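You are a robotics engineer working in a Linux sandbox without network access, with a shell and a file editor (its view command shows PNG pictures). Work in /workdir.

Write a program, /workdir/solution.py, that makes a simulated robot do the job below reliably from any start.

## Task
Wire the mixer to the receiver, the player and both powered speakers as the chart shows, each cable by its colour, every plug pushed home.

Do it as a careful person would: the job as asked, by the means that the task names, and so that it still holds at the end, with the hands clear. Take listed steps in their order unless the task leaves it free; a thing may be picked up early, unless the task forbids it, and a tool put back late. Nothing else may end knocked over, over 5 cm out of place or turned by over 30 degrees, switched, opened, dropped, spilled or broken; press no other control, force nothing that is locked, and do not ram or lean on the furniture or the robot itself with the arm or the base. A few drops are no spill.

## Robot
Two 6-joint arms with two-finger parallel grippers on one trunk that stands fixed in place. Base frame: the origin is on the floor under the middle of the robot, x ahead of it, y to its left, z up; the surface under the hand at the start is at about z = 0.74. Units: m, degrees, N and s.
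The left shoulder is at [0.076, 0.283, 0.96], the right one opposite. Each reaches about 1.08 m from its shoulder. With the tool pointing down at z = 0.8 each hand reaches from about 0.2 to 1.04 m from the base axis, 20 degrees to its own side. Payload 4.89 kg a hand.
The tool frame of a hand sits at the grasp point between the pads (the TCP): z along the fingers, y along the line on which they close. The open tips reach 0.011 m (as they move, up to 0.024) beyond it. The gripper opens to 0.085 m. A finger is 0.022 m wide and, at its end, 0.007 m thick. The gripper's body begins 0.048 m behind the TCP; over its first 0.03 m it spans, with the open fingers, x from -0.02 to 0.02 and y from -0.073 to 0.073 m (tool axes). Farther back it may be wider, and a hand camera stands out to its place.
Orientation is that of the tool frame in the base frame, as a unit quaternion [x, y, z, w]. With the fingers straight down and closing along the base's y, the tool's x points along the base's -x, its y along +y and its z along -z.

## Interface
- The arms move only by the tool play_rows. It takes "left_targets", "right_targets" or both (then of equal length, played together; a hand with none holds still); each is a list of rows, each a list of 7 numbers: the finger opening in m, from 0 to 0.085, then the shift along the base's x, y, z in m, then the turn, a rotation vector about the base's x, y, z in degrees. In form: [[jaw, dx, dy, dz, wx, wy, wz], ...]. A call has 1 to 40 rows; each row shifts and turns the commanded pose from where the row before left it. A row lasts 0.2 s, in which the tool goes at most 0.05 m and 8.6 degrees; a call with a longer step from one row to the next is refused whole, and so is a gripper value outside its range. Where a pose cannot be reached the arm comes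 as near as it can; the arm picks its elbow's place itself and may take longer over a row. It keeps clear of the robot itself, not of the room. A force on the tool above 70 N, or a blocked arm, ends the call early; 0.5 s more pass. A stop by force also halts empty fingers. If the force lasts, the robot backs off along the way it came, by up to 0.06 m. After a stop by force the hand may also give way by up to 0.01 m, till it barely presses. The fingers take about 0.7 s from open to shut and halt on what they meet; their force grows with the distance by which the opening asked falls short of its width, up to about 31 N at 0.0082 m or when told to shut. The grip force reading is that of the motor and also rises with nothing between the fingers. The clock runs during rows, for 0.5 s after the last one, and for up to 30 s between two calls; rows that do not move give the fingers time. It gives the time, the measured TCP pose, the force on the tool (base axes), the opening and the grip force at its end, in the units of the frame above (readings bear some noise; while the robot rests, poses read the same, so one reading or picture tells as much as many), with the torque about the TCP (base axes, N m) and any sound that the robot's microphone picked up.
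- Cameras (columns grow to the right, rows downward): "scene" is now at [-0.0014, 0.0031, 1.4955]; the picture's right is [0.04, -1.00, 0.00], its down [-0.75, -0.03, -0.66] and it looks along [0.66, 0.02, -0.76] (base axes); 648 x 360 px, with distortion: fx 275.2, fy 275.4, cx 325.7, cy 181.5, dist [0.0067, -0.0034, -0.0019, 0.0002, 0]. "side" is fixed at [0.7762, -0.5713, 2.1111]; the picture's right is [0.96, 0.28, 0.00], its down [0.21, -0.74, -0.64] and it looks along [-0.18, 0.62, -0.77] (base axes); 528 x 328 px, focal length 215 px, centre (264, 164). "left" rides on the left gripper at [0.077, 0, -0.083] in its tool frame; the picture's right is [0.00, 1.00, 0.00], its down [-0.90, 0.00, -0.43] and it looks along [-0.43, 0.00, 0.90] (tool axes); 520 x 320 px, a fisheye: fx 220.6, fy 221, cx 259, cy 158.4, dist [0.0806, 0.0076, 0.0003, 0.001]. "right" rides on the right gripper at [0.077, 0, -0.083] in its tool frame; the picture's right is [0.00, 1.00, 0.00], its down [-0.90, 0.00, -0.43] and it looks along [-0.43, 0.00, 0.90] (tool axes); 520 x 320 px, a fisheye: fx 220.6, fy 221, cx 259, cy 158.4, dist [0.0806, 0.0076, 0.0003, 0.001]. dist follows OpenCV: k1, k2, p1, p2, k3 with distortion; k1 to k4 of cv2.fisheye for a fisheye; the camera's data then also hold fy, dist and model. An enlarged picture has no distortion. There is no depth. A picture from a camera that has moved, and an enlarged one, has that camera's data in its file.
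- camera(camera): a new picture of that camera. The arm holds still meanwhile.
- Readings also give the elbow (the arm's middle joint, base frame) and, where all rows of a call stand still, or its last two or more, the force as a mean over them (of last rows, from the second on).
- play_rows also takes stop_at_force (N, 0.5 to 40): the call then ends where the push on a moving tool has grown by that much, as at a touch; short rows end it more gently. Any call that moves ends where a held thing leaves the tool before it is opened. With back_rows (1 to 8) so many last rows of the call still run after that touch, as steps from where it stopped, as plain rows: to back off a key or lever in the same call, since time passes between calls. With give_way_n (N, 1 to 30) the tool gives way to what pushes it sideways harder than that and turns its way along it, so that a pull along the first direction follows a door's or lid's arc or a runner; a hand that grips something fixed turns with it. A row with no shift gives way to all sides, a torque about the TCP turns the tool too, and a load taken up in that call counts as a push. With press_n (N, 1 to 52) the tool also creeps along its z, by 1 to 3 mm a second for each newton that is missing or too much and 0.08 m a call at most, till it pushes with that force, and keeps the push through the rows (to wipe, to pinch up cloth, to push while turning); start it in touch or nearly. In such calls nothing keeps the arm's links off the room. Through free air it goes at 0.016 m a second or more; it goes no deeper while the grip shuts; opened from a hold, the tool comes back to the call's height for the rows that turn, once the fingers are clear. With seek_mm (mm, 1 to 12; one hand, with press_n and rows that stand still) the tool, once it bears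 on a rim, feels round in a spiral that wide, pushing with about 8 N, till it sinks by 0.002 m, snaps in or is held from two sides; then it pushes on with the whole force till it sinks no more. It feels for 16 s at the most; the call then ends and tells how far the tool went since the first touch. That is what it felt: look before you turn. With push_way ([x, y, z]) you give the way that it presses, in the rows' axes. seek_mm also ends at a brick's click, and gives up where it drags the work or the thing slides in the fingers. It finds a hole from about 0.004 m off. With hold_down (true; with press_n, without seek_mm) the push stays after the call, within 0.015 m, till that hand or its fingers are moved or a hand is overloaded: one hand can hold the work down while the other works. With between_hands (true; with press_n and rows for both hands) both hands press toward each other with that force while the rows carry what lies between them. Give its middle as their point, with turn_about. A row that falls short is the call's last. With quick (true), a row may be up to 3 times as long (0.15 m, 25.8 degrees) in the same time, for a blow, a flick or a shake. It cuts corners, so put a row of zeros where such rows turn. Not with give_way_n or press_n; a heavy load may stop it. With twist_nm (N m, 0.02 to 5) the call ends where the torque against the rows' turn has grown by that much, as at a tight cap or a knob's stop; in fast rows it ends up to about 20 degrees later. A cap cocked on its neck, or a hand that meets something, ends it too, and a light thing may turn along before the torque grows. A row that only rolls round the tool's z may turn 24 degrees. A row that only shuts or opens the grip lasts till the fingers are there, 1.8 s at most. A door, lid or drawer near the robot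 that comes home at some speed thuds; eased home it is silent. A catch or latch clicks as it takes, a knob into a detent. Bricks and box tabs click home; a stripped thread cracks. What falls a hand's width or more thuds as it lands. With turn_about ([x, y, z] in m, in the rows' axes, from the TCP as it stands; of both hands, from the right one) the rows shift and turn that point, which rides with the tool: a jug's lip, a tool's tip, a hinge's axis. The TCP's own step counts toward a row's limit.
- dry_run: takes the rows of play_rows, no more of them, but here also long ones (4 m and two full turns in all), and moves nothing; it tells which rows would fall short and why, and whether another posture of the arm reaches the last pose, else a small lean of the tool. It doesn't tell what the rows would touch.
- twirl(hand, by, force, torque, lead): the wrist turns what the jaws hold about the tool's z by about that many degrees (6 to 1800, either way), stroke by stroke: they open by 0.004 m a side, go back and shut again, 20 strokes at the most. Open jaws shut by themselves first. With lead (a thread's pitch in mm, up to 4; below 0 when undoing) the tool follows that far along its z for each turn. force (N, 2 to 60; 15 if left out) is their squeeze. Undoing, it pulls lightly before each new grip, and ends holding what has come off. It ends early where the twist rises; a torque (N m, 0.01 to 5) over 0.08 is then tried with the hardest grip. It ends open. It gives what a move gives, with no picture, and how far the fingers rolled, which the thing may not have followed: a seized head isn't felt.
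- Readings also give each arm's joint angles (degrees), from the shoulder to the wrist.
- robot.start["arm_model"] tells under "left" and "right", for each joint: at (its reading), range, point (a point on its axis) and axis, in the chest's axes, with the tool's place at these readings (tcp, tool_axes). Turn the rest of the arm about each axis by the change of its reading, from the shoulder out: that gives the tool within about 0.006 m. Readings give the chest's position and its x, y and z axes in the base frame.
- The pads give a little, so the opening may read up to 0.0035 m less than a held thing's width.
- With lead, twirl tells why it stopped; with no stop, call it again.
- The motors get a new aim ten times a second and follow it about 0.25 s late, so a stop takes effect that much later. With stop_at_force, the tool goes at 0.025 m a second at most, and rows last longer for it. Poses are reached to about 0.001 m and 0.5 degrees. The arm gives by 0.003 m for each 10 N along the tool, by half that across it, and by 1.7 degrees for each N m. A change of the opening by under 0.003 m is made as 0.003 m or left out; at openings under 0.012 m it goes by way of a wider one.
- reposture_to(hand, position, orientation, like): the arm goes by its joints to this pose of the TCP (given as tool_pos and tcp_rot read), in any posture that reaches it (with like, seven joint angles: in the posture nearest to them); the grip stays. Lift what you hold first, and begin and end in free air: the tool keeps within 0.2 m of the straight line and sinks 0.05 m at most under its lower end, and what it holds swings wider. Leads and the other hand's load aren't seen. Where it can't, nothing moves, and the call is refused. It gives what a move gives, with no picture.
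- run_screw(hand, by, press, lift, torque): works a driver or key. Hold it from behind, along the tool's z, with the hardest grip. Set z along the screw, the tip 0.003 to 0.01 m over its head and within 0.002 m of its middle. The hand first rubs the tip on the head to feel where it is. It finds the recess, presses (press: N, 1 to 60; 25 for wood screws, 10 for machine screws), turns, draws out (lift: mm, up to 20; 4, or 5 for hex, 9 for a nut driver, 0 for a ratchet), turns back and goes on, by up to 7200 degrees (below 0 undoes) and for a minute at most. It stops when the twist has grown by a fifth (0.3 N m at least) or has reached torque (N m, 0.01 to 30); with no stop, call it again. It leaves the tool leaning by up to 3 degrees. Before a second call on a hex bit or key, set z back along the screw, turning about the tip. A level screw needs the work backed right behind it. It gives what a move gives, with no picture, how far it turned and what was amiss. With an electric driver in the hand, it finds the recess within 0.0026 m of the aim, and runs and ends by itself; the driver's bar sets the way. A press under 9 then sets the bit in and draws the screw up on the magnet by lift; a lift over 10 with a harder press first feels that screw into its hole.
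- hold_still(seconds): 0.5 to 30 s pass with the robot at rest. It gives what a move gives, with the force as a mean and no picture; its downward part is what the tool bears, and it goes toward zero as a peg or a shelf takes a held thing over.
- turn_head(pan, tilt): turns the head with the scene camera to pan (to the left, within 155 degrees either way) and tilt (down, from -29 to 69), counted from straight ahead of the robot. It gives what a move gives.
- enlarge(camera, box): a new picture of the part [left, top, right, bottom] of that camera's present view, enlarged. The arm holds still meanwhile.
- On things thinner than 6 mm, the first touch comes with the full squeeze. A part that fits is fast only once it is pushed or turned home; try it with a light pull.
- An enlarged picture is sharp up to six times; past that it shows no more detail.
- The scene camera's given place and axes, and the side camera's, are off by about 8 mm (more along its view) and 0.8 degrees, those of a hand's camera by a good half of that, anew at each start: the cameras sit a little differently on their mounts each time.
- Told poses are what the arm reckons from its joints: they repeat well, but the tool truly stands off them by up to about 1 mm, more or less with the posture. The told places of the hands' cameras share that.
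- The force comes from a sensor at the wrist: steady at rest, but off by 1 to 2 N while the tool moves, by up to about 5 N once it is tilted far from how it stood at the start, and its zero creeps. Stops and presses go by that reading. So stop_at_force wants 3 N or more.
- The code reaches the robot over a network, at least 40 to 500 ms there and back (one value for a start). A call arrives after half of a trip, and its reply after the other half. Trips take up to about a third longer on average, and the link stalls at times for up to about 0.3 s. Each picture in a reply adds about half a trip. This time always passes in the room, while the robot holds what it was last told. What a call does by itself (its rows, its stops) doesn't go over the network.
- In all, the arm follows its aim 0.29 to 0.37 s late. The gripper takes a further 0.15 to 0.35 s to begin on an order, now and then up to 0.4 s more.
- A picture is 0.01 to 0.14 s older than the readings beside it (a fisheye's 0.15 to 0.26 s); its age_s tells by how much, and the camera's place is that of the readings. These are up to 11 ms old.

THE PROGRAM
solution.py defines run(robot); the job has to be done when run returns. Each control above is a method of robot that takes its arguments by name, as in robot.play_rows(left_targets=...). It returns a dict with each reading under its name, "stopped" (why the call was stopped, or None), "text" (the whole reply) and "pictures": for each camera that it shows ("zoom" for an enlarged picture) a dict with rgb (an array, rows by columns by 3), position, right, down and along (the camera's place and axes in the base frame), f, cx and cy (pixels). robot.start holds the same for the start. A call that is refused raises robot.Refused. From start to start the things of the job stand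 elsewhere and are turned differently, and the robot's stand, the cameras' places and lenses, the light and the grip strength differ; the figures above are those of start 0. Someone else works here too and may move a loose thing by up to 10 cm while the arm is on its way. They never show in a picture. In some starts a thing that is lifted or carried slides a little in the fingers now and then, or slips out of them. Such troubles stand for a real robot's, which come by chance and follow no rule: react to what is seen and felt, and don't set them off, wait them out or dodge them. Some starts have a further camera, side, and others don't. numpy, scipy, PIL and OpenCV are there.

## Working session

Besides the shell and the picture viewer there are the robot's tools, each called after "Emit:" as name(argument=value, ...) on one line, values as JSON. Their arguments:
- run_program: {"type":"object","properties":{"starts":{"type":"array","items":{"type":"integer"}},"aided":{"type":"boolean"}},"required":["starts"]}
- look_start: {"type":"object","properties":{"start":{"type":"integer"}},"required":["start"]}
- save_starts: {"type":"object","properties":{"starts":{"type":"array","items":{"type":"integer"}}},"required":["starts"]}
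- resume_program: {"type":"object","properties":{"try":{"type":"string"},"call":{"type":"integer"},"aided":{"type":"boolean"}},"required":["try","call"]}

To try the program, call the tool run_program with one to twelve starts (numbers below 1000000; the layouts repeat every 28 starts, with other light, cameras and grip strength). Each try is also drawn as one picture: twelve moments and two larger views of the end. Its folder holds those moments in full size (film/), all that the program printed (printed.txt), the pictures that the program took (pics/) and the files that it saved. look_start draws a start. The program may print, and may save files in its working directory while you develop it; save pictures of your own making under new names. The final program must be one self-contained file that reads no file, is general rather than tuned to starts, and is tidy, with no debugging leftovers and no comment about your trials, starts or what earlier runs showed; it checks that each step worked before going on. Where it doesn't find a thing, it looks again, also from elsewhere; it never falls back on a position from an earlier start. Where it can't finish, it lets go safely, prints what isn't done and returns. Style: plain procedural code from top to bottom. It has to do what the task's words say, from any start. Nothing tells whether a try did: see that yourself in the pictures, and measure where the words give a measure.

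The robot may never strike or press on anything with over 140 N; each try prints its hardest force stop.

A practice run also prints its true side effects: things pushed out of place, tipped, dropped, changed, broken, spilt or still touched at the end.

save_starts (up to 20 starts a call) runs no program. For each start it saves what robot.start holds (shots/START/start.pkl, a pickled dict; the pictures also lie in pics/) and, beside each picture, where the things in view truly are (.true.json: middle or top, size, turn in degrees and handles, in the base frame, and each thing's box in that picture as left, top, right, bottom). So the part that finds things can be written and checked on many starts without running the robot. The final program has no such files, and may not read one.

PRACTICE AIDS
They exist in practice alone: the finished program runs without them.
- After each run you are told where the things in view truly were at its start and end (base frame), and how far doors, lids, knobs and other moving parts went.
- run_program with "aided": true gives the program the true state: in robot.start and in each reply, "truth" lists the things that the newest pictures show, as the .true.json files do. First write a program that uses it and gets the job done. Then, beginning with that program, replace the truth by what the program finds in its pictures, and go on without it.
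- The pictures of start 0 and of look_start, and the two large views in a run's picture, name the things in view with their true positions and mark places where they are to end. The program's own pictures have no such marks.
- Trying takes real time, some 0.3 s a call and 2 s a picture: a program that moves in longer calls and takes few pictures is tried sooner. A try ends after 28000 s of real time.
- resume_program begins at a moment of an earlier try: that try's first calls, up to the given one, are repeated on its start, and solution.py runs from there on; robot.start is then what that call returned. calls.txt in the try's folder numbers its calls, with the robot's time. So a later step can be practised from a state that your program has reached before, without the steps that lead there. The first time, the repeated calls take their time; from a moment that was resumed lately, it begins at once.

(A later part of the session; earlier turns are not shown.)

```bash
cd /workdir && cat src/d_plugs.py src/g_track.py
```

```text
# ---------------------------------------------------------------- seeing cables and plugs

PLAIN, COLOURED, BLACK = range(3)


def outline(sides, arcs):
    """Edge points of a plug: distance from the tip, radius, angle round the axis from the
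    viewer's side, the outward normal along the axis and across it, and what lies inside the edge."""
    rows = []
    for front, back, front_radius, back_radius, sort in sides:
        normal = unit([back_radius - front_radius, back - front])
        count = round((back - front) / 3)
        for share in (np.arange(count) + 0.5) / count:
            rows += [(front + share * (back - front), front_radius + share * (back_radius - front_radius),
                      angle, *normal, sort) for angle in (-90, 90)]
    for place, radius, forward, sort, count in arcs:
        rows += [(place, radius, angle, forward, 0, sort) for angle in np.linspace(-55, 55, count)]
    return np.array(rows) * [0.001, 0.001, np.pi / 180, 1, 1, 1]


# Distances run from the tip: to the middle of the coloured body, and as far as the socket takes it.
# The push cocks a short plug in its socket by some degrees, so it starts out leaning the other way.
XLR = {"length": 0.052, "middle": 0.028, "depth": 0.015, "radius": 0.0095, "cocking": 4,
       "spine": np.arange(23, 66, 3) / 1000,
       "shape": np.array([(4, 8.5), (9, 8.5), (14, 9), (19, 9.5), (24, 9.5), (29, 9.5), (34, 9.5), (39, 8),
                          (44, 6), (49, 5.5)]) / 1000,
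       "outline": outline([(0, 17, 8.5, 8.5, PLAIN), (18.5, 21.3, 9.5, 9.5, COLOURED), (22.3, 36, 8.9, 8.5, COLOURED),
                           (36, 42, 8.5, 5.3, COLOURED), (42, 52.5, 5.3, 4.6, COLOURED)],
                          [(0, 8.5, 1, PLAIN, 5), (14.9, 8.4, 1, BLACK, 5), (16.9, 8.4, -1, BLACK, 5),
                           (17, 8.5, 1, COLOURED, 5)])}
JACK = {"length": 0.07, "middle": 0.045, "depth": 0.029, "radius": 0.007, "cocking": 0,
        "spine": np.array([36, 39, 42, 45, 48, 51, 54, 76, 79]) / 1000,
        "shape": np.array([(3, 3.2), (9, 3.2), (15, 3.2), (21, 3.2), (27, 3.2), (34, 7), (39, 7), (45, 7), (51, 7),
                           (56, 7), (65, 4.5)]) / 1000,
        "outline": outline([(3, 27, 3.2, 3.2, PLAIN), (30, 59, 6.9, 6.8, COLOURED), (62, 70, 4.1, 3.3, BLACK)],
                           [(1, 2, 1, PLAIN, 2), (30, 6.9, 1, COLOURED, 6), (60, 6.3, -1, COLOURED, 6)])}
KIND = {colour: JACK if colour == "purple" else XLR for colour in WIRING}
CABLE_RADIUS = 0.0025
SURE = 0.36


def plug_middle(plug):
    return plug["tip"] - KIND[plug["colour"]]["middle"] * plug["axis"]


def plug_tail(plug):
    return plug["tip"] - KIND[plug["colour"]]["length"] * plug["axis"]


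def plug_balls(plugs):
    balls = [np.zeros((0, 4))]
    for plug in plugs:
        back, radius = KIND[plug["colour"]]["shape"].T
        balls.append(as_balls(plug["tip"] - back[:, None] * plug["axis"], radius))
    return np.concatenate(balls)


def ramp(value, low, high):
    return np.clip((value - low) / (high - low), 0, 1)


def colour_maps(world, view):
    """For each cable colour, and for grey, how well each pixel fits it, from 0 to 1."""
    if "maps" not in view:
        rgb = cv2.GaussianBlur(view["rgb"], (0, 0), 0.7) * world["gains"][view["hand"]]
        most, least = rgb.max(-1), rgb.min(-1)
        red, green, blue = np.moveaxis(rgb, -1, 0) / (most + 10)
        tint = (most - least) / (most + 10)
        width = int(0.03 * view["scale"]) | 1
        ground = cv2.morphologyEx(least, cv2.MORPH_OPEN, np.ones((width, width), np.uint8))
        view["shade"] = np.log(rgb[..., ::2] + 20)
        view["maps"] = {
            "purple": ramp(np.minimum(red, blue) - green, 0.04, 0.16),
            "green": ramp(green - np.maximum(red, blue), 0.05, 0.25),
            "yellow": ramp(green - blue, 0.3, 0.44) * ramp(np.abs(red - green - 0.12), 0.22, 0.14),
            "orange": ramp(red - green, 0.28, 0.39) * ramp(green - blue, 0.1, 0.18),
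            "white": (ramp(tint, 0.31, 0.2) * ramp(red - blue, -0.06, -0.01)
                      * ramp(least / np.percentile(most, 97), 0.27, 0.46) * ramp(ground / (least + 1), 0.95, 0.78)),
            "grey": np.maximum(ramp(tint, 0.29, 0.15), ramp(blue - red, 0, 0.05) * ramp(blue - red, 0.45, 0.35))}
    return view["maps"]


def long_pieces(points, pitch):
    """Those of the points that hang together over more than a plug's length."""
    if not len(points):
        return points
    cells = np.round((points - points.min(0)) / pitch).astype(int)
    filled = np.zeros(cells.max(0) + 1, bool)
    filled[tuple(cells.T)] = True
    pieces = ndimage.label(filled, np.ones((3, 3, 3)))[0]
    spans = np.array([[part.stop - part.start for part in box] for box in ndimage.find_objects(pieces)])
    return points[(np.linalg.norm(spans, axis=1) * pitch > 0.06)[pieces[tuple(cells.T)] - 1]]


def trace_cables(world, views, middle, reach, pitch=0.0035):
    """For each colour the points about middle that have it in all pictures that show them."""
    table = table_height(world)
    steps = np.arange(-reach, reach, pitch)
    heights = np.arange(table + CABLE_RADIUS, min(table + 0.3, middle[2] + reach), pitch)
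    points = np.stack(np.meshgrid(middle[0] + steps, heights, middle[1] + steps, indexing="ij"), -1)
    points = points[..., [0, 2, 1]].reshape(-1, len(steps), 3)
    labels = []
    for view in views:
        maps = np.array([colour_maps(world, view)[colour] for colour in WIRING])
        label = np.where(maps.max(0) > 0.5, maps.argmax(0) + 1, 0).astype(np.uint8)
        label = np.where(label, label, cv2.dilate(label, np.ones((int(0.003 * view["scale"]) | 1,) * 2)))
        pixels = np.clip(project(world, view, points), -9, 9999).astype(np.float32)
        labels.append(cv2.remap(label, pixels, None, cv2.INTER_NEAREST))
    likely = np.count_nonzero(labels, axis=0) >= 2
    points, labels = points[likely], np.array(labels)[:, likely]
    seen = np.array([in_sight(world, view, points) for view in views])
    possible = ~np.any(seen & (labels == 0), 0) & (gap_to_solids(world, as_balls(points, 0.001)) > 0)
    cables = {colour: points[possible & (np.sum(seen & (labels == k + 1), 0) >= 2)] for k, colour in enumerate(WIRING)}
    white = as_balls(cables["white"], 0.006)
    on_print = (gap_to_solids(world, white) < 0) & (white[:, 2] > table + 0.02)
    on_control = gap_to_balls(white, fixed_balls(world)) < 0
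    cables["white"] = long_pieces(cables["white"][~on_print & ~on_control], pitch)
    return cables


def centre_line(world, views, colour, cable, plugs):
    """As few of a traced cable's points as account for what the pictures show of it beside its plugs."""
    if not len(cable):
        return cable
    merit = 0.4 * (cable[:, 2] < table_height(world) + 0.004)
    pixels, fresh, needed, kept = [], [], -1, []
    for view in views:
        eye, seen = camera_pose(world, view)[:3, 3], in_sight(world, view, cable)
        pixels.append(project(world, view, cable) / view["scale"])
        blurred = cv2.GaussianBlur(colour_maps(world, view)[colour], (0, 0), 0.002 * view["scale"])
        merit = merit + seen * ndimage.map_coordinates(blurred, view["scale"] * pixels[-1].T[::-1], order=1)
        needed = needed + seen
        for ball in plug_balls(plugs):
            seen = seen & (np.linalg.norm(np.cross(ball[:3] - eye, unit(cable - eye)), axis=1) > ball[3] + 0.003)
        fresh.append(seen)
    pixels, fresh = np.array(pixels), np.array(fresh)
    while np.any(fresh.sum(0) >= needed):
        kept.append(np.argmax(np.where(fresh.sum(0) >= needed, merit, -1)))
        fresh &= np.linalg.norm(pixels - pixels[:, kept[-1], None], axis=-1) > 0.006
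    return cable[kept]


def lead_of(world, plug):
    """The points of a plug's cable in their order from its tail on, as far as they can be followed."""
    points, path, way = world["cables"].get(plug["colour"], NOTHING), [plug_tail(plug)], -plug["axis"]
    while len(points):
        distance, bend = np.linalg.norm(points - path[-1], axis=1), angle_between(points - path[-1], way)
        cost = np.where((distance > 0.005) & (bend < 85), (distance + 0.005) * (1 + (bend / 45) ** 2), 1)
        if cost.min() > 0.09:
            break
        path.append(points[np.argmin(cost)])
        way = unit(0.012 * way + path[-1] - path[-2])
        points = points[distance > 0.005]


def edge_points(world, view, colour, tips, axes):
    """The outlines of plugs as this camera sees them: points and their outward directions."""
    back, radius, angle, forward, outward, _ = KIND[colour]["outline"].T[:, :, None]
    sight = unit(camera_pose(world, view)[:3, 3] - tips + KIND[colour]["middle"] * axes)
    near = across(sight, axes)
    slant = np.maximum(np.sum(near * sight, 1), 0.4)[:, None, None]
    radial = np.cos(angle) * near[:, None] + np.sin(angle) * np.cross(axes, near)[:, None]
    return (tips[:, None] - back * axes[:, None] + radius * radial, forward * axes[:, None] / slant + outward * radial)


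def edge_fit(world, view, colour, tips, axes, gap):
    """How well each outline point of each plug lies on an edge of the right sort, within gap."""
    maps, sort = colour_maps(world, view), KIND[colour]["outline"][:, 5]
    if view.get("layers for") != colour:
        view["layers for"], view["layers"] = colour, np.dstack([maps[colour], maps["grey"], view["shade"]])
    points, normals = edge_points(world, view, colour, tips, axes)
    gap = max(gap, 1.2 / view["scale"])
    inner, outer = (sample(view["layers"], project(world, view, points + by * normals))
                    for by in (-np.where(sort == BLACK, min(gap, 0.001), gap)[:, None], gap))
    change = outer[..., 2:] - inner[..., 2:]
    size = np.abs(change).sum(-1)
    contrast = size / (size + 0.4)
    plain = contrast * (0.4 + 0.6 * inner[..., 1]) - (colour != "white") * inner[..., 0]
    coloured = inner[..., 0] * (0.7 + 0.4 * contrast) - 0.6 * outer[..., 0]
    if view["close"]:
        coloured = plain if colour == "white" else (coloured + contrast) / 2
    return np.choose(sort.astype(int), [plain, coloured, change.sum(-1) / (size + 0.4)])


def outline_shown(world, view, plug):
    return in_sight(world, view, edge_points(world, view, plug["colour"], plug["tip"][None], plug["axis"][None])[0][0])


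def likeness(world, views, plug):
    """How well the pictures show this plug: its outline, and its colour all along its body and lead."""
    colour, kind = plug["colour"], KIND[plug["colour"]]
    spine = plug["tip"] - kind["spine"][:, None] * plug["axis"]
    score, count, filled = 0, 8, [[1.0]]
    for view in views:
        slant = np.linalg.norm(np.cross(unit(camera_pose(world, view)[:3, 3] - plug["tip"]), plug["axis"]))
        weight, gap = outline_shown(world, view, plug) * ramp(slant, 0.2, 0.7), 0.0005 if view["close"] else 0.0014
        score += edge_fit(world, view, colour, plug["tip"][None], plug["axis"][None], gap)[0] @ weight
        count += weight.sum()
        if not view["close"]:
            fill = sample(colour_maps(world, view)[colour], project(world, view, spine[None]))[0]
            filled.append(fill[in_sight(world, view, spine)])
    return score / count * np.concatenate(filled).mean()


def fit_plug(world, views, plug, shift, tilt, cost=None):
    """The plug near the given one (within about shift in m and tilt in degrees) that fits the pictures best."""
    colour, middle, axis = plug["colour"], plug_middle(plug), plug["axis"]
    reach, chance = KIND[colour]["middle"], np.random.default_rng(0)
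    weights = [outline_shown(world, view, plug) for view in views]
    spread = np.diag([shift] * 3 + [np.radians(tilt)] * 3) ** 2
    for gap in np.geomspace(min(shift, 0.003), 0.0003, 12):
        trials = np.r_[middle, axis] + chance.normal(size=(240, 6)) @ np.linalg.cholesky(spread + 1e-12 * np.eye(6)).T
        trials[:, 3:] = unit(trials[:, 3:])
        tips = trials[:, :3] + reach * trials[:, 3:]
        score = sum(edge_fit(world, view, colour, tips, trials[:, 3:], gap) @ weight
                    for view, weight in zip(views, weights))
        if cost:
            score = score - cost(tips, trials[:, 3:])
        best = trials[np.argsort(score)[-24:]]
        spread = 0.25 * spread + 0.75 * np.cov(best.T)
        middle, axis = best[:, :3].mean(0), unit(best[:, 3:].mean(0))
    plug = {**plug, "tip": middle + reach * axis, "axis": axis}
    return {**plug, "quality": likeness(world, views, plug)}


def match_plug(world, view, plug, normal, shift, tilt):
    """Slides and turns a plug in the plane with this normal until it fits one close picture best."""
    colour, pivot = plug["colour"], KIND[plug["colour"]]["depth"] + 0.005
    along, chance = across(plug["axis"], normal), np.random.default_rng(0)
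    weight, span = outline_shown(world, view, plug), np.array([shift, shift, np.radians(tilt)])

    def place(moves):
        axes = Rotation.from_rotvec(moves[:, 2:] * normal).apply(plug["axis"])
        return plug["tip"] + pivot * (axes - plug["axis"]) + moves[:, :2] @ [along, np.cross(normal, along)], axes

    moves = chance.normal(size=(4000, 3)) * span
    for gap in (0.0011, 0.0007, 0.0005, 0.0004, 0.0003, 0.0002):
        score = edge_fit(world, view, colour, *place(moves), gap) @ weight - 0.4 * np.linalg.norm(moves / span, axis=1)
        best = moves[np.argsort(score)[-50:]]
        moves = np.repeat(best, 16, 0) + chance.normal(size=(800, 3)) * gap * [0.6, 0.6, 30]
    tips, axes = place(np.median(best, 0)[None])
    plug = {**plug, "tip": tips[0], "axis": axes[0]}
    return {**plug, "quality": likeness(world, [view], plug)}


def find_plugs(world, views, colour, cable):
    """The plugs of one colour along a traced cable, the surest first."""
    if not len(cable):
        return []
    kind, thickness = KIND[colour], []
    for view in views:
        mask = (cv2.GaussianBlur(colour_maps(world, view)[colour], (0, 0), 0.001 * view["scale"]) > 0.4)
        depth = cv2.distanceTransform(mask.astype(np.uint8), cv2.DIST_L2, 5)
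        pixels = ndimage.map_coordinates(depth, project(world, view, cable).T[::-1], order=1)
        thickness.append(pixels * carry(np.linalg.inv(camera_pose(world, view)), cable)[:, 2] / view["focal"][0])
    bulk = np.minimum(thickness, 0.01).sum(0) * (np.sort(thickness, 0)[-2] > 0.0042)
    bulk *= gap_to_solids(world, as_balls(cable, 0.004)) > 0
    axes, found = unit(np.random.default_rng(0).normal(size=(1200, 3))), []
    while bulk.max() > 0 and len(found) < 10:
        middle = cable[np.argmax(bulk)]
        bulk[np.linalg.norm(cable - middle, axis=1) < 0.014] = 0
        tips = middle + (kind["middle"] + np.resize([-0.005, 0, 0.005], len(axes)))[:, None] * axes
        best = np.argmax(sum(edge_fit(world, view, colour, tips, axes, 0.0035).sum(1) for view in views))
        guesses = [{"colour": colour, "tip": tips[best], "axis": axes[best]},
                   {"colour": colour, "tip": tips[best] - 2 * kind["middle"] * axes[best], "axis": -axes[best]}]
        plug = max((fit_plug(world, views, guess, 0.003, 9) for guess in guesses), key=lambda plug: plug["quality"])
        if plug["quality"] > 0.5:
            bulk[gap_to_balls(as_balls(cable, 0.003), plug_balls([plug])) < 0] = 0
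        found.append(plug)
    plugs = []
    for plug in sorted(found, key=lambda plug: -plug["quality"]):
        balls = plug_balls([plug])
        if (plug["quality"] > SURE and gap_to_solids(world, balls).min() > -0.005
                and gap_to_balls(balls, np.concatenate([plug_balls(plugs), fixed_balls(world)])).min() > -0.007):
            plugs.append(plug)
    return plugs


def read_gender(world, view, plug):
    """Tells an XLR plug's gender from its face: black inside for male, grey for female; else None."""
    known, sight = plug["tip"], camera_pose(world, view)[:3, 3] - plug["tip"]
    plug = fit_plug(world, [view], plug, 0.001, 1.5, lambda tips, axes: ((tips - known) @ unit(sight) / 0.0005) ** 2)
    near = across(sight, plug["axis"])
    face = plane_grid(plug["tip"], near, np.cross(near, plug["axis"]), 0.009, 0.0005)
    radius = np.linalg.norm(face - plug["tip"], axis=-1)
    if (plug["quality"] < 0.25 or angle_between(sight, plug["axis"]) > 64
            or not in_sight(world, view, face[radius < 0.008]).all()):
        return None
    shade = sample(view["rgb"], project(world, view, face)).mean(-1)
    inside = (radius < 0.005) & ((face - plug["tip"]) @ near > -0.001)
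    share = np.percentile(shade[inside], 40) / np.percentile(shade[(radius > 0.0065) & (radius < 0.009)], 75)
    R.say('gender share', round(share, 3))  # dev
    return "male" if share < 0.13 else "female" if 0.2 < share < 0.75 else None


# ---------------------------------------------------------------- keeping track of the cables

FIRST_SOCKETS = ("LINE 3", "OUT B", "OUT A", "OUT L", "OUT R")
SEARCH_SPOTS = [(0.03, 0.22, -0.03), (0.03, -0.22, -0.03), (0.06, 0, 0.02), (-0.15, 0.15, -0.03), (-0.15, -0.15, -0.03),
                (0.05, 0.45, -0.03), (0.05, -0.45, -0.03)]


def open_sockets(world, colour):
    return [socket for socket in WIRING[colour] if socket not in world["seated"]]


def next_socket(world, colour):
    return max(open_sockets(world, colour), key=FIRST_SOCKETS.count)


def known_plugs(world, colour):
    return [plug for plug in world["seated"].values() if plug["colour"] == colour] + world["plugs"][colour]


def settled(world, plug):
    """The plug, at its exact height and level if it lies flat on the table."""
    kind, middle = KIND[plug["colour"]], plug_middle(plug)
    level = table_height(world) + kind["radius"]
    if middle[2] > level + 0.002 or abs(plug["axis"][2]) > 0.07:
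        return plug
    axis = across(plug["axis"], UP)
    return {**plug, "axis": axis, "tip": np.r_[middle[:2], level] + kind["middle"] * axis}


def credit(world, plug):
    """How far a sighted plug can be believed: more if a cable leaves it, less if a close look has denied it."""
    denied = sum(np.linalg.norm(place - plug_middle(plug)) < 0.008 for place in world["denied"])
    return plug["quality"] + 0.1 * (len(lead_of(world, plug)) > 4) - 0.2 * denied


def survey_cables(world, middle, swing=0):
    """Looks at the place from four sides and brings the record of cables and loose plugs up to date."""
    middle, table, views = np.array(middle), table_height(world), []
    while gap_to_solids(world, as_balls(middle[None], 0.015))[0] < 0:
        middle += [-0.005, 0, 0.003]
    for x, y in ((0.05, 0.6), (0.5, 0), (0.05, -0.6), (-0.65, 0), (0, 0), (-1, 0.6), (-1, -0.6)):
        view = look(world, HANDS, middle, 0.22, turn(UP, swing) @ (x, y, 1), 0.39) if len(views) < 4 else None
        views += [view] if view else []
    if len(views) < 2:
        return
    world["views"] = views

    def unseen(points):
        return (times_shown(world, points) < 2) | (np.abs(points - middle).max(-1) > 0.235)

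    for colour, cable in trace_cables(world, views, middle, 0.24).items():
        wanted = len(open_sockets(world, colour))
        found = [settled(world, plug) for plug in find_plugs(world, views, colour, cable)] if wanted else []
        line = centre_line(world, views, colour, cable, found + list(world["seated"].values()))
        old = world["cables"].get(colour, NOTHING)
        world["cables"][colour] = np.concatenate([line, old[unseen(old)]])
        found += [plug for plug in world["plugs"].get(colour, []) if unseen(plug_balls([plug])[:, :3]).any()
                  and gap_to_balls(plug_balls([plug]), plug_balls(found)).min() > -0.007]
        found = sorted(found, key=lambda plug: -credit(world, plug))[:wanted]
        world["plugs"][colour] = [plug for plug in found if credit(world, plug) > SURE + 0.07]
        if colour == "white":
            # Much else is white too, so above the table only what hangs on a plug counts.
            cable = world["cables"][colour]
            leads = [lead_of(world, plug)[1:] for plug in known_plugs(world, colour)]
            world["cables"][colour] = np.unique(np.concatenate([cable[cable[:, 2] < table + 0.012], *leads]), axis=0)
        if world["plugs"][colour]:
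            world["last seen"][colour] = np.mean([plug_middle(plug) for plug in world["plugs"][colour]], 0)
    R.say('survey', rig(world, middle), len(views), {c: [round(float(p['quality']), 2) for p in P] for c, P in world['plugs'].items() if P})  # dev
    R.dump('survey', world, views=views, mid=middle)  # dev


def forget(world, colour, near):
    """Drops the record of a cable that has been moved, and notes where to look for it."""
    world["plugs"][colour] = []
    world["cables"].pop(colour, None)
    world["last seen"][colour] = near


def unseen_plug(world, colour):
    """A guess, as a list of one or none, at a plug that doesn't show: where its cable is lost from sight."""
    known = known_plugs(world, colour)
    path = lead_of(world, known[0]) if known else NOTHING
    if len(path) < 12:
        return []
    axis = unit(path[-1] - path[-4])
    return [{"colour": colour, "tip": path[-1] + KIND[colour]["length"] * axis, "axis": axis,
             "lead": np.linalg.norm(np.diff(path, axis=0), axis=1).sum()}]


def locate(world, colour):
    """Finds a cable's loose plugs afresh: first where they were last, then along the cable, then all over."""
    if colour in world["stuck"]:
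        return [world["stuck"].pop(colour)]
    spots = list(carry(world["devices"]["mixer"], SEARCH_SPOTS))
    last = world["last seen"].get(colour, spots[0])
    spots = [last + 0.2 * (spots[2] - last)] + sorted(spots, key=lambda spot: np.linalg.norm(spot - last))
    forget(world, colour, last)
    for count in range(len(spots) + 1):
        survey_cables(world, spots.pop(0), (0, 40, -40)[(count + world["tries"][colour] // 3) % 3])
        plugs, cable = world["plugs"][colour], world["cables"].get(colour, NOTHING)
        if len(plugs) == len(open_sockets(world, colour)):
            return plugs
        guess = unseen_plug(world, colour)
        if (plugs and count >= 1) or (guess and count >= 2) or not spots:
            break
        if count == 0 and len(cable) > 8:
            spots.insert(0, (cable.mean(0) + plug_middle(guess[0])) / 2 if guess else cable.mean(0))
    return plugs + guess


def look_at_face(world, hands, plug, way):
    """The gender that a close picture of an XLR plug's face shows, or None."""
    low = plug["tip"] - 0.008 * side_axes(plug["axis"])[0] + 0.002 * plug["axis"]
    view = look(world, hands, low, 0.055, way, 0.22)
    gender = view and read_gender(world, view, plug)
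    R.say('face', plug['colour'], rig(world, plug['tip']), bool(view), gender)  # dev
    if view: R.dump('face', world, views=[view], plugs=[plug])  # dev
    return gender


def tell_genders(world, plugs):
    """Notes the genders of an XLR cable's loose plugs, if one of their faces can be seen."""
    for plug in plugs:
        if "quality" in plug and not any(other.get("gender") for other in plugs):
            plug["gender"] = look_at_face(world, HANDS, plug, plug["axis"] + 0.9 * side_axes(plug["axis"])[0])
    for plug, other in itertools.permutations(plugs, 2):
        if other.get("gender"):
            plug["gender"] = "male" if other["gender"] == "female" else "female"


def sockets_for(world, plug):
    """The free sockets that this plug may be meant for."""
    output, inlet = WIRING[plug["colour"]]
    free = open_sockets(world, plug["colour"])
    if "socket" in plug:
        return [plug["socket"]]
    return {"female": [output], "male": [inlet]}.get(plug.get("gender"), free) if len(free) > 1 else free


def review_socket(world, views, socket, slack):
    """Sets the record of a socket by what the pictures show; a plug that was home may seem to stand out by slack."""
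    colour = world["pushed"][socket]
    home = seated_plug(world, colour, socket)
    plugs = [{**home, "tip": home["tip"] - out * home["axis"]} for out in np.arange(0, KIND[colour]["depth"], 0.001)]
    plug = fit_plug(world, views, max(plugs, key=lambda plug: likeness(world, views, plug)), 0.001, 2)
    out, was_home = (home["tip"] - plug["tip"]) @ home["axis"], world["seated"].pop(socket, None)
    there = plug["quality"] > (0.14 if was_home else 0.3)
    R.say('review', socket, round(plug['quality'], 2), round(out * 1000, 1))  # dev
    if there and out < (slack if was_home else 0.0015):
        world["seated"][socket] = home
    elif there:
        world["stuck"][colour] = {**plug, "socket": socket}
    elif was_home:
        forget(world, colour, plug_tail(home))


def review_sockets(world, slack):
    """Looks whether the plugs that have been pushed in are home, stuck half way or gone."""
    world["heard"].clear()
    for names in (("left speaker",), ("mixer", "receiver", "player"), ("right speaker",)):
        sockets = [socket for socket in world["pushed"] if HOME_OF[socket] in names]
        if sockets:
            places = np.array([plug_middle(seated_plug(world, world["pushed"][socket], socket)) for socket in sockets])
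            middle = (places.min(0) + places.max(0)) / 2
            radius = max(np.linalg.norm(places - middle, axis=1).max() + 0.03, 0.1)
            ways = ((-0.6, 0.7, 0.7), (-0.6, -0.7, 0.7), (-1, 0, 0.8))
            views = [view for view in (look(world, HANDS, middle, radius, way, 0.36) for way in ways) if view]
            for socket in sockets if len(views) > 1 else ():
                review_socket(world, views, socket, slack)
            R.dump('review', world, views=views, plugs=list(world['seated'].values()))  # dev
```

```bash
cd /workdir && cat src/e_move.py
```

```text
# ---------------------------------------------------------------- moving

OPEN = 0.085
SNAG = 10
CABLE_ZONE = (0.2, 0.38, 0.11)


def tool_pose(world, hand):
    reading = world["reading"]
    return make_pose(reading[hand + "_tool_pos"], Rotation.from_quat(reading[hand + "_tcp_rot"]).as_matrix())


def standing_arm(world, hand):
    return arm_balls(world, hand, tool_pose(world, hand)[None], world["reading"][hand + "_width"])[0]


def listen(world, reply):
    """Notes the sounds that a reply tells of, and passes it on."""
    world["heard"].update(re.findall("snap|pop", " ".join(re.findall("heard:.*", reply["text"]))))
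    return reply


def play(world, hand, steps, **options):
    """Plays steps (shift and turn) at the hand's present opening; returns why it stopped, or None."""
    for first in range(0, len(steps), 40):
        rows = [[world["jaw"][hand], *map(float, step)] for step in steps[first:first + 40]]
        world["reading"] = listen(world, world["robot"].play_rows(**{hand + "_targets": rows}, **options))
        if world["reading"]["stopped"]:
            break
    return world["reading"]["stopped"]


def set_jaw(world, hand, width):
    world["jaw"][hand] = float(width)
    play(world, hand, np.zeros((3, 6)))


def follow(world, hand, poses, pace=0.045, **options):
    """Moves straight from pose to pose, by at most pace (m) a row; returns why it stopped, or None."""
    steps, last = [], tool_pose(world, hand)
    for pose in poses:
        shift, rotation = step_between(last, pose)
        count = int(max(np.linalg.norm(shift) / pace, np.linalg.norm(rotation) / 8.4)) + 1
        steps += [np.r_[shift, rotation] / count] * count
        last = pose
    return play(world, hand, steps + [np.zeros(6)], **options)


def backed_off(poses, by):
    return shifted(poses, -by * poses[..., :3, 2])


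def outer_plug(pose, plug):
    """A plug given in a pose's own frame, in the outer frame."""
    return {**plug, "tip": carry(pose, plug["tip"]), "axis": pose[:3, :3] @ plug["axis"]}


def is_holding(world, hand):
    held = world["held"][hand]
    most = 2 * KIND[held["colour"]]["radius"] + 0.002
    return max(held["width"] - 0.006, 0.0008) < world["reading"][hand + "_width"] < most


def room_at(world, hand, poses, jaw):
    """For each pose the gap (m) that the fingers keep from all that is fixed, the gap that the rest
    of the arm keeps, and the joint angles; the gaps are below zero where it can't be reached."""
    angles, spare, links = solve_arm(world["arms"][hand], poses)
    fingers = finger_balls(jaw)
    balls = np.concatenate([place_balls(poses, np.concatenate([fingers, hand_balls(jaw)])), links], 1)
    gaps = np.minimum(gap_to_solids(world, balls), gap_to_balls(balls, fixed_balls(world)))
    gaps = np.minimum(gaps, 0.01 * (spare[:, None] - 2))
    return gaps[:, :len(fingers)].min(1), gaps[:, len(fingers):].min(1), angles


def brushing(world, balls, ignore=None):
    """For each pose's balls, how deep (m) they reach into the cables; plugged cables count more."""
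    depth = np.zeros(len(balls))
    for colour, points in world["cables"].items():
        if colour != ignore:
            plugged = len(anchors(world, colour))
            gap = gap_to_balls(balls, as_balls(points, CABLE_RADIUS * (1 + plugged / 2))).min(1)
            depth += (1 + plugged) * np.maximum(-gap, 0)
    return depth


def anchors(world, colour):
    """The tails of a cable's plugs that are home."""
    return [plug_tail(world["seated"][socket]) for socket in WIRING[colour] if socket in world["seated"]]


def routes(world, hand, start, goal):
    """Ways from start to goal as stacks of poses."""
    arm = world["arms"][hand]
    first, last = solve_arm(arm, np.array([start, goal]))[0]
    a, b = start[:3, 3], goal[:3, 3]
    turning = angle_between(*np.array([start, goal])[:, :3, :3].swapaxes(1, 2)).max() + 0.3 * np.abs(last - first).max()
    corners = [(a, b)]
    for rise, back in ((0.01, 0), (0.05, 0), (0.03, 0.05), (0.1, 0), (0.07, 0.11), (0.16, 0.04), (0.22, 0.12)):
        height = max(min(a[2], b[2]) + rise, min(max(a[2], b[2]) + rise, 1.12))
        corners.append([np.array([p[0] - back, p[1], max(p[2], height)]) for p in (a, b)])
    for over_a, over_b in corners:
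        poses = [start]
        for p, q, low, high in ((a, over_a, 0, 0), (over_a, over_b, 0, 1), (over_b, b, 1, 1)):
            count = int(np.ceil(max(np.linalg.norm(q - p) / 0.03, (high - low) * (turning + 0.1) / 8)))
            for share in np.linspace(0, 1, count + 1)[1:]:
                angles = first + (low + share * (high - low)) * (last - first)
                poses.append(make_pose(p + share * (q - p), tool_axes(arm, angles)))
        yield np.array(poses[:-1] + [goal])


def rate_route(world, hand, poses):
    """What a way costs (endless if it isn't free), which of its steps call for feeling the way,
    and the gap that it keeps from the other arm."""
    held, balls = world["held"].get(hand), arm_balls(world, hand, poses, world["jaw"][hand])
    *gaps, angles = room_at(world, hand, poses, world["jaw"][hand])
    low = np.all(np.abs(from_mixer(world, balls[..., :3])) - balls[..., 3:] < CABLE_ZONE, -1).any(1)
    wary, cost = (np.min(gaps, 0) < 0.02) | (low & bool(world["seated"])) | bool(held), 0
    wary |= brushing(world, balls + [0, 0, 0, 0.015]) > 0
    if held:
        load = place_balls(poses, plug_balls([held]))
        balls = np.concatenate([balls, load], 1)
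        gaps.append(np.minimum(gap_to_solids(world, load), gap_to_balls(load, fixed_balls(world))).min(1))
        cost += ramp(from_mixer(world, load[..., :3])[..., 0].min(), -0.1, -0.2)
        for anchor in anchors(world, held["colour"]):
            cost += 2 * ramp(np.linalg.norm(load[:, -1, :3] - anchor, axis=1).max() / CABLE_LENGTH[held["colour"]], 0.7, 1)
    gaps, wary = np.array(gaps), wary[1:] | wary[:-1]
    least = np.clip(np.minimum(gaps[:, :1], gaps[:, -1:]), -0.04, 0.004) - 0.003
    if np.any(gaps[:, 1:] < least) or gaps[:2, -1].min() < -0.001 or np.abs(np.diff(angles, axis=0)).max() > 45:
        return np.inf, wary, 0
    apart = gap_to_balls(balls[1:], standing_arm(world, OTHER[hand])).min()
    cost += np.linalg.norm(np.diff(poses[:, :3, 3], axis=0), axis=1) @ (1 + wary) + 0.5 * (apart < 0.01)
    cost += 0.1 * ramp(gaps, 0.02, 0).sum() + 12 * brushing(world, balls, held and held["colour"]).sum()
    return cost, wary, apart


def drive(world, hand, poses, wary):
    """Follows a way; where it meets with something it goes back a little. Tells whether it got through."""
    for careful, part in itertools.groupby(range(1, len(poses)), lambda k: wary[k - 1]):
        if follow(world, hand, poses[list(part)], **({"stop_at_force": SNAG} if careful else {})):
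            here = np.argmin(np.sum(((poses - tool_pose(world, hand)) * [0.2, 0.2, 0.2, 1]) ** 2, (1, 2)))
            follow(world, hand, poses[max(here - 2, 0):max(here, 1)][::-1], stop_at_force=2 * SNAG)
            return False
    return True


def travel(world, hand, goal, make_room=True):
    """Takes a hand to a pose by a free way, parking the other if need be; tells whether it got there."""
    for rank in range(3):
        if hand in world["held"] and not is_holding(world, hand):
            return False
        ways = list(routes(world, hand, tool_pose(world, hand), goal))
        poses = sorted(ways, key=lambda poses: rate_route(world, hand, poses)[0])[rank]
        cost, wary, apart = rate_route(world, hand, poses)
        if np.isfinite(cost) and apart < 0.01 and make_room and park(world, OTHER[hand]):
            cost, wary, apart = rate_route(world, hand, poses)
        if not np.isfinite(cost) or apart <= 0:
            R.say('no route', hand, rank, round(cost, 1), round(apart, 3))  # dev
            return False
        if drive(world, hand, poses, wary):
            shift, rotation = step_between(tool_pose(world, hand), goal)
            return np.linalg.norm(shift) < 0.008 and np.linalg.norm(rotation) < 4
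    return False


def park(world, hand):
    rest = make_pose([0.4, 0.56 * SIDE[hand], 1.1], turn(UP, 20 * SIDE[hand]) @ turn(LEFT, 180))
    return travel(world, hand, rest, make_room=False)


def withdraw(world, hand, distance):
    """Draws a hand back along its own length as far as there is room, and rolls it free of a cable that catches."""
    poses = backed_off(np.array([tool_pose(world, hand)] * 8), np.linspace(0.02, distance, 8)[:, None])
    fingers, rest, angles = room_at(world, hand, poses, world["jaw"][hand])
    apart = gap_to_balls(arm_balls(world, hand, poses, world["jaw"][hand]), standing_arm(world, OTHER[hand])).min(1)
    goal = poses[np.cumprod(np.min([fingers, rest, apart], 0)[1:] > -0.001).sum()]
    for roll in np.sign(angles[0, 5]) * SIDE[hand] * np.array([45, 45, -120]):
        if not follow(world, hand, [shifted(goal, 0.004 * UP)], stop_at_force=SNAG):
            return
        slack = backed_off(tool_pose(world, hand), -0.015)
        follow(world, hand, [slack], stop_at_force=SNAG)
        rolled = np.array([slack @ make_pose(0, turn(UP, share * roll)) for share in (0.25, 0.5, 0.75, 1)])
        if np.min(room_at(world, hand, rolled, world["jaw"][hand])[:2]) > 0.003:
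            follow(world, hand, rolled, stop_at_force=SNAG)
            goal = make_pose(goal[:3, 3], tool_pose(world, hand)[:3, :3])


# ---------------------------------------------------------------- looking

CLOSE = 0.07


def snapshot(world, hand, target, radius):
    """An enlarged picture of what lies within radius of target, or None if that is out of view."""
    lens, tool = world["lenses"][hand], tool_pose(world, hand)
    local = carry(np.linalg.inv(tool @ world["mount"][hand]), target)
    size, middle = np.array(lens["rgb"].shape[1::-1]), to_pixels(lens, local)
    if np.any(middle < 0) or np.any(middle > size) or local[2] < 0.02:
        return None
    half = int(np.clip(lens["focal"][0] * np.arctan(radius / np.linalg.norm(local)), 28, size[1] / 2 - 1))
    corner = np.clip(middle - half, 0, size - 2 * half).astype(int)
    reply = listen(world, world["robot"].enlarge(camera=hand, box=[*corner.tolist(), *(corner + 2 * half).tolist()]))
    view = read_view(reply["pictures"]["zoom"], hand, tool)
    view["scale"], view["close"] = view["focal"][0] / local[2], radius < CLOSE
    view["arms"] = np.concatenate([standing_arm(world, side) for side in HANDS])
    return view


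def view_poses(target, way, distance, within):
    """Tool poses that show the target, clear of the fingers, from up to within degrees off way."""
    first, second = side_axes(way)
    ways = [way] + [turn(first * np.cos(k) + second * np.sin(k), off) @ way
                    for off in np.linspace(0, within, 4)[1:] for k in np.arange(8) * np.pi / 4]
    poses, costs = [], []
    rolls = np.array([make_pose(0, turn(UP, roll) @ turn(AHEAD, -10)) for roll in range(0, 360, 20)])
    for direction, farther in itertools.product(ways, (1, 1.25, 1.6)):
        frame = make_pose(target + farther * distance * direction, np.stack([*side_axes(-direction), -direction], 1))
        poses.append(frame @ rolls @ np.linalg.inv(CAMERA_MOUNT))
        costs += [angle_between(direction, way) / 15 + 3 * (farther - 1)] * len(rolls)
    return np.concatenate(poses), np.array(costs)


def look(world, hands, target, radius, way, distance, within=25):
    """Brings one of the hands' cameras to about distance from the target, on the side that way
    points to, and returns its enlarged picture; None where no such view can be had."""
    poses, costs = view_poses(target, unit(way), distance, within)
    eyes, options = carry(poses, CAMERA_MOUNT[:3, 3]), []
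    if radius < CLOSE:
        cables = np.concatenate([NOTHING, *world["cables"].values()]) - target
        along = unit(eyes - target) @ cables.T
        costs += 0.25 * np.sum((along > 0.025) & (np.sum(cables ** 2, 1) - along ** 2 < 0.016 ** 2), 1)
    for hand in hands:
        arm, other = world["arms"][hand], standing_arm(world, OTHER[hand])
        angles, spare, _ = solve_arm(arm, poses)
        cost = costs + np.abs(angles - solve_arm(arm, tool_pose(world, hand)[None])[0]).max(1) / 70
        cost += np.abs(angles[:, 5]) / 200
        usable = np.flatnonzero((spare > 8) & line_is_free(world, eyes, target, other))
        usable = usable[np.argsort(cost[usable])[:400]]
        if len(usable):
            balls = arm_balls(world, hand, poses[usable], OPEN)
            free = np.minimum(gap_to_solids(world, balls), gap_to_balls(balls, other)).min(1) > 0.03
            free &= brushing(world, balls + [0, 0, 0, 0.015]) == 0
            options += [(cost[k], hand, k) for k in usable[free]]
    for _, hand, k in sorted(options)[:18:3]:
        if travel(world, hand, poses[k], make_room=len(hands) > 1):
            if world["jaw"][hand] < OPEN:
                set_jaw(world, hand, OPEN)
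            return snapshot(world, hand, target, radius)
    return None


# ---------------------------------------------------------------- finding the equipment

def blobs(mask, grid, least, most):
    count, _, stats, middles = cv2.connectedComponentsWithStats(mask.astype(np.uint8))
    return [grid[round(middles[k, 1]), round(middles[k, 0])] for k in range(1, count) if least <= stats[k, 4] <= most]


def spot_mixer(world, view):
    """The mixer's rough pose from its row of two red and two blue knobs, or None."""
    knob = np.array(DEVICES["mixer"]["marks"]["knob 0"][1])
    grid = plane_grid(np.array([0.6, 0, TABLE_Z + MIXER_HEIGHT + knob[2]]), AHEAD, LEFT, 0.55, 0.0015)
    red, green, blue = np.moveaxis(sample(cv2.GaussianBlur(view["rgb"], (0, 0), 1), project(world, view, grid)), -1, 0)
    reds = blobs((red > 1.5 * green + 15) & (green < 1.4 * blue + 10), grid, 12, 100)
    blues = blobs(blue > 1.3 * red + 25, grid, 12, 100)
    for first, last in itertools.product(reds, blues):
        row = first - last
        if (abs(np.linalg.norm(row) - 0.12) < 0.012
                and np.linalg.norm(reds - (first - row / 3), axis=1).min() < 0.004
                and np.linalg.norm(blues - (last + row / 3), axis=1).min() < 0.004):
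            axes = np.stack([np.cross(unit(row), UP), unit(row), UP], 1)
            return make_pose((first + last) / 2 - axes @ (knob - 0.06 * LEFT), axes)
    return None


def find_mixer(world):
    """Draws both hands back and up, then looks over the table until the mixer shows."""
    for side, yaw in ((0.2, -20), (0.2, 10), (0.35, -45), (0.35, 20)):
        for hand in HANDS:
            axes = turn(UP, yaw * SIDE[hand]) @ turn(LEFT, 160)
            follow(world, hand, [make_pose([0.46, side * SIDE[hand], 1.08], axes)])
        for hand in HANDS:
            target = carry(tool_pose(world, hand) @ CAMERA_MOUNT, [0, 0, 0.4])
            pose = spot_mixer(world, snapshot(world, hand, target - 0.12 * SIDE[hand] * LEFT, 0.33))
            if pose is not None:
                world["devices"]["mixer"] = pose
                return True
    return False


def survey_equipment(world):
    """Measures every device's place and, with them, how the cameras truly sit; returns those not found."""
    axes, shots = world["devices"]["mixer"][:3, :3], []

    def shoot(hands, names, radius, way, distance):
        middle = np.mean([socket_of(world, mark)[0] for name in names for mark in DEVICES[name]["marks"]], 0)
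        view = look(world, hands, middle + 0.004 * axes @ unit(way), radius, axes @ way, distance)
        shots.extend((view, name) for name in names if view)

    def fit():
        sightings = []
        for reach in (0.025, 0.01):
            sightings = [seen for view, name in shots for seen in find_marks(world, view, name, reach)]
            if sightings:
                adjust(world, sightings)
        views = {name: {id(seen[2]) for seen in sightings if seen[0] == name} for name in DEVICES}
        return sightings, [name for name in DEVICES if len(views[name]) < (4 if name == "mixer" else 2)]

    for hand in HANDS:
        other = OTHER[hand]
        for way in ((-1, -0.5 * SIDE[other], 0.8), (-1, 0.4 * SIDE[other], 0.8)):
            shoot([other], [other + " speaker"], 0.075, way, 0.28)
        for way in ((-0.6, 0.1 * SIDE[hand], 1), (0.1, 0.7 * SIDE[hand], 1), (0.2, -0.3 * SIDE[hand], 1)):
            shoot([hand], ["mixer"], 0.135, way, 0.24)
        shoot([hand], ["receiver", "player"], 0.1, (-1, 0.5 * SIDE[hand], 0.8), 0.26)
        park(world, hand)
    sightings, missing = fit()
    for way in ((-1, 0, 1.2), (-1, 0.7, 0.6), (-1, -0.7, 0.6)):
        for name in missing:
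            shoot(HANDS, [name], 0.13, way, 0.3)
        if missing:
            sightings, missing = fit()
    if "mixer" not in missing:
        balance_colours(world, sightings)
    return missing
```

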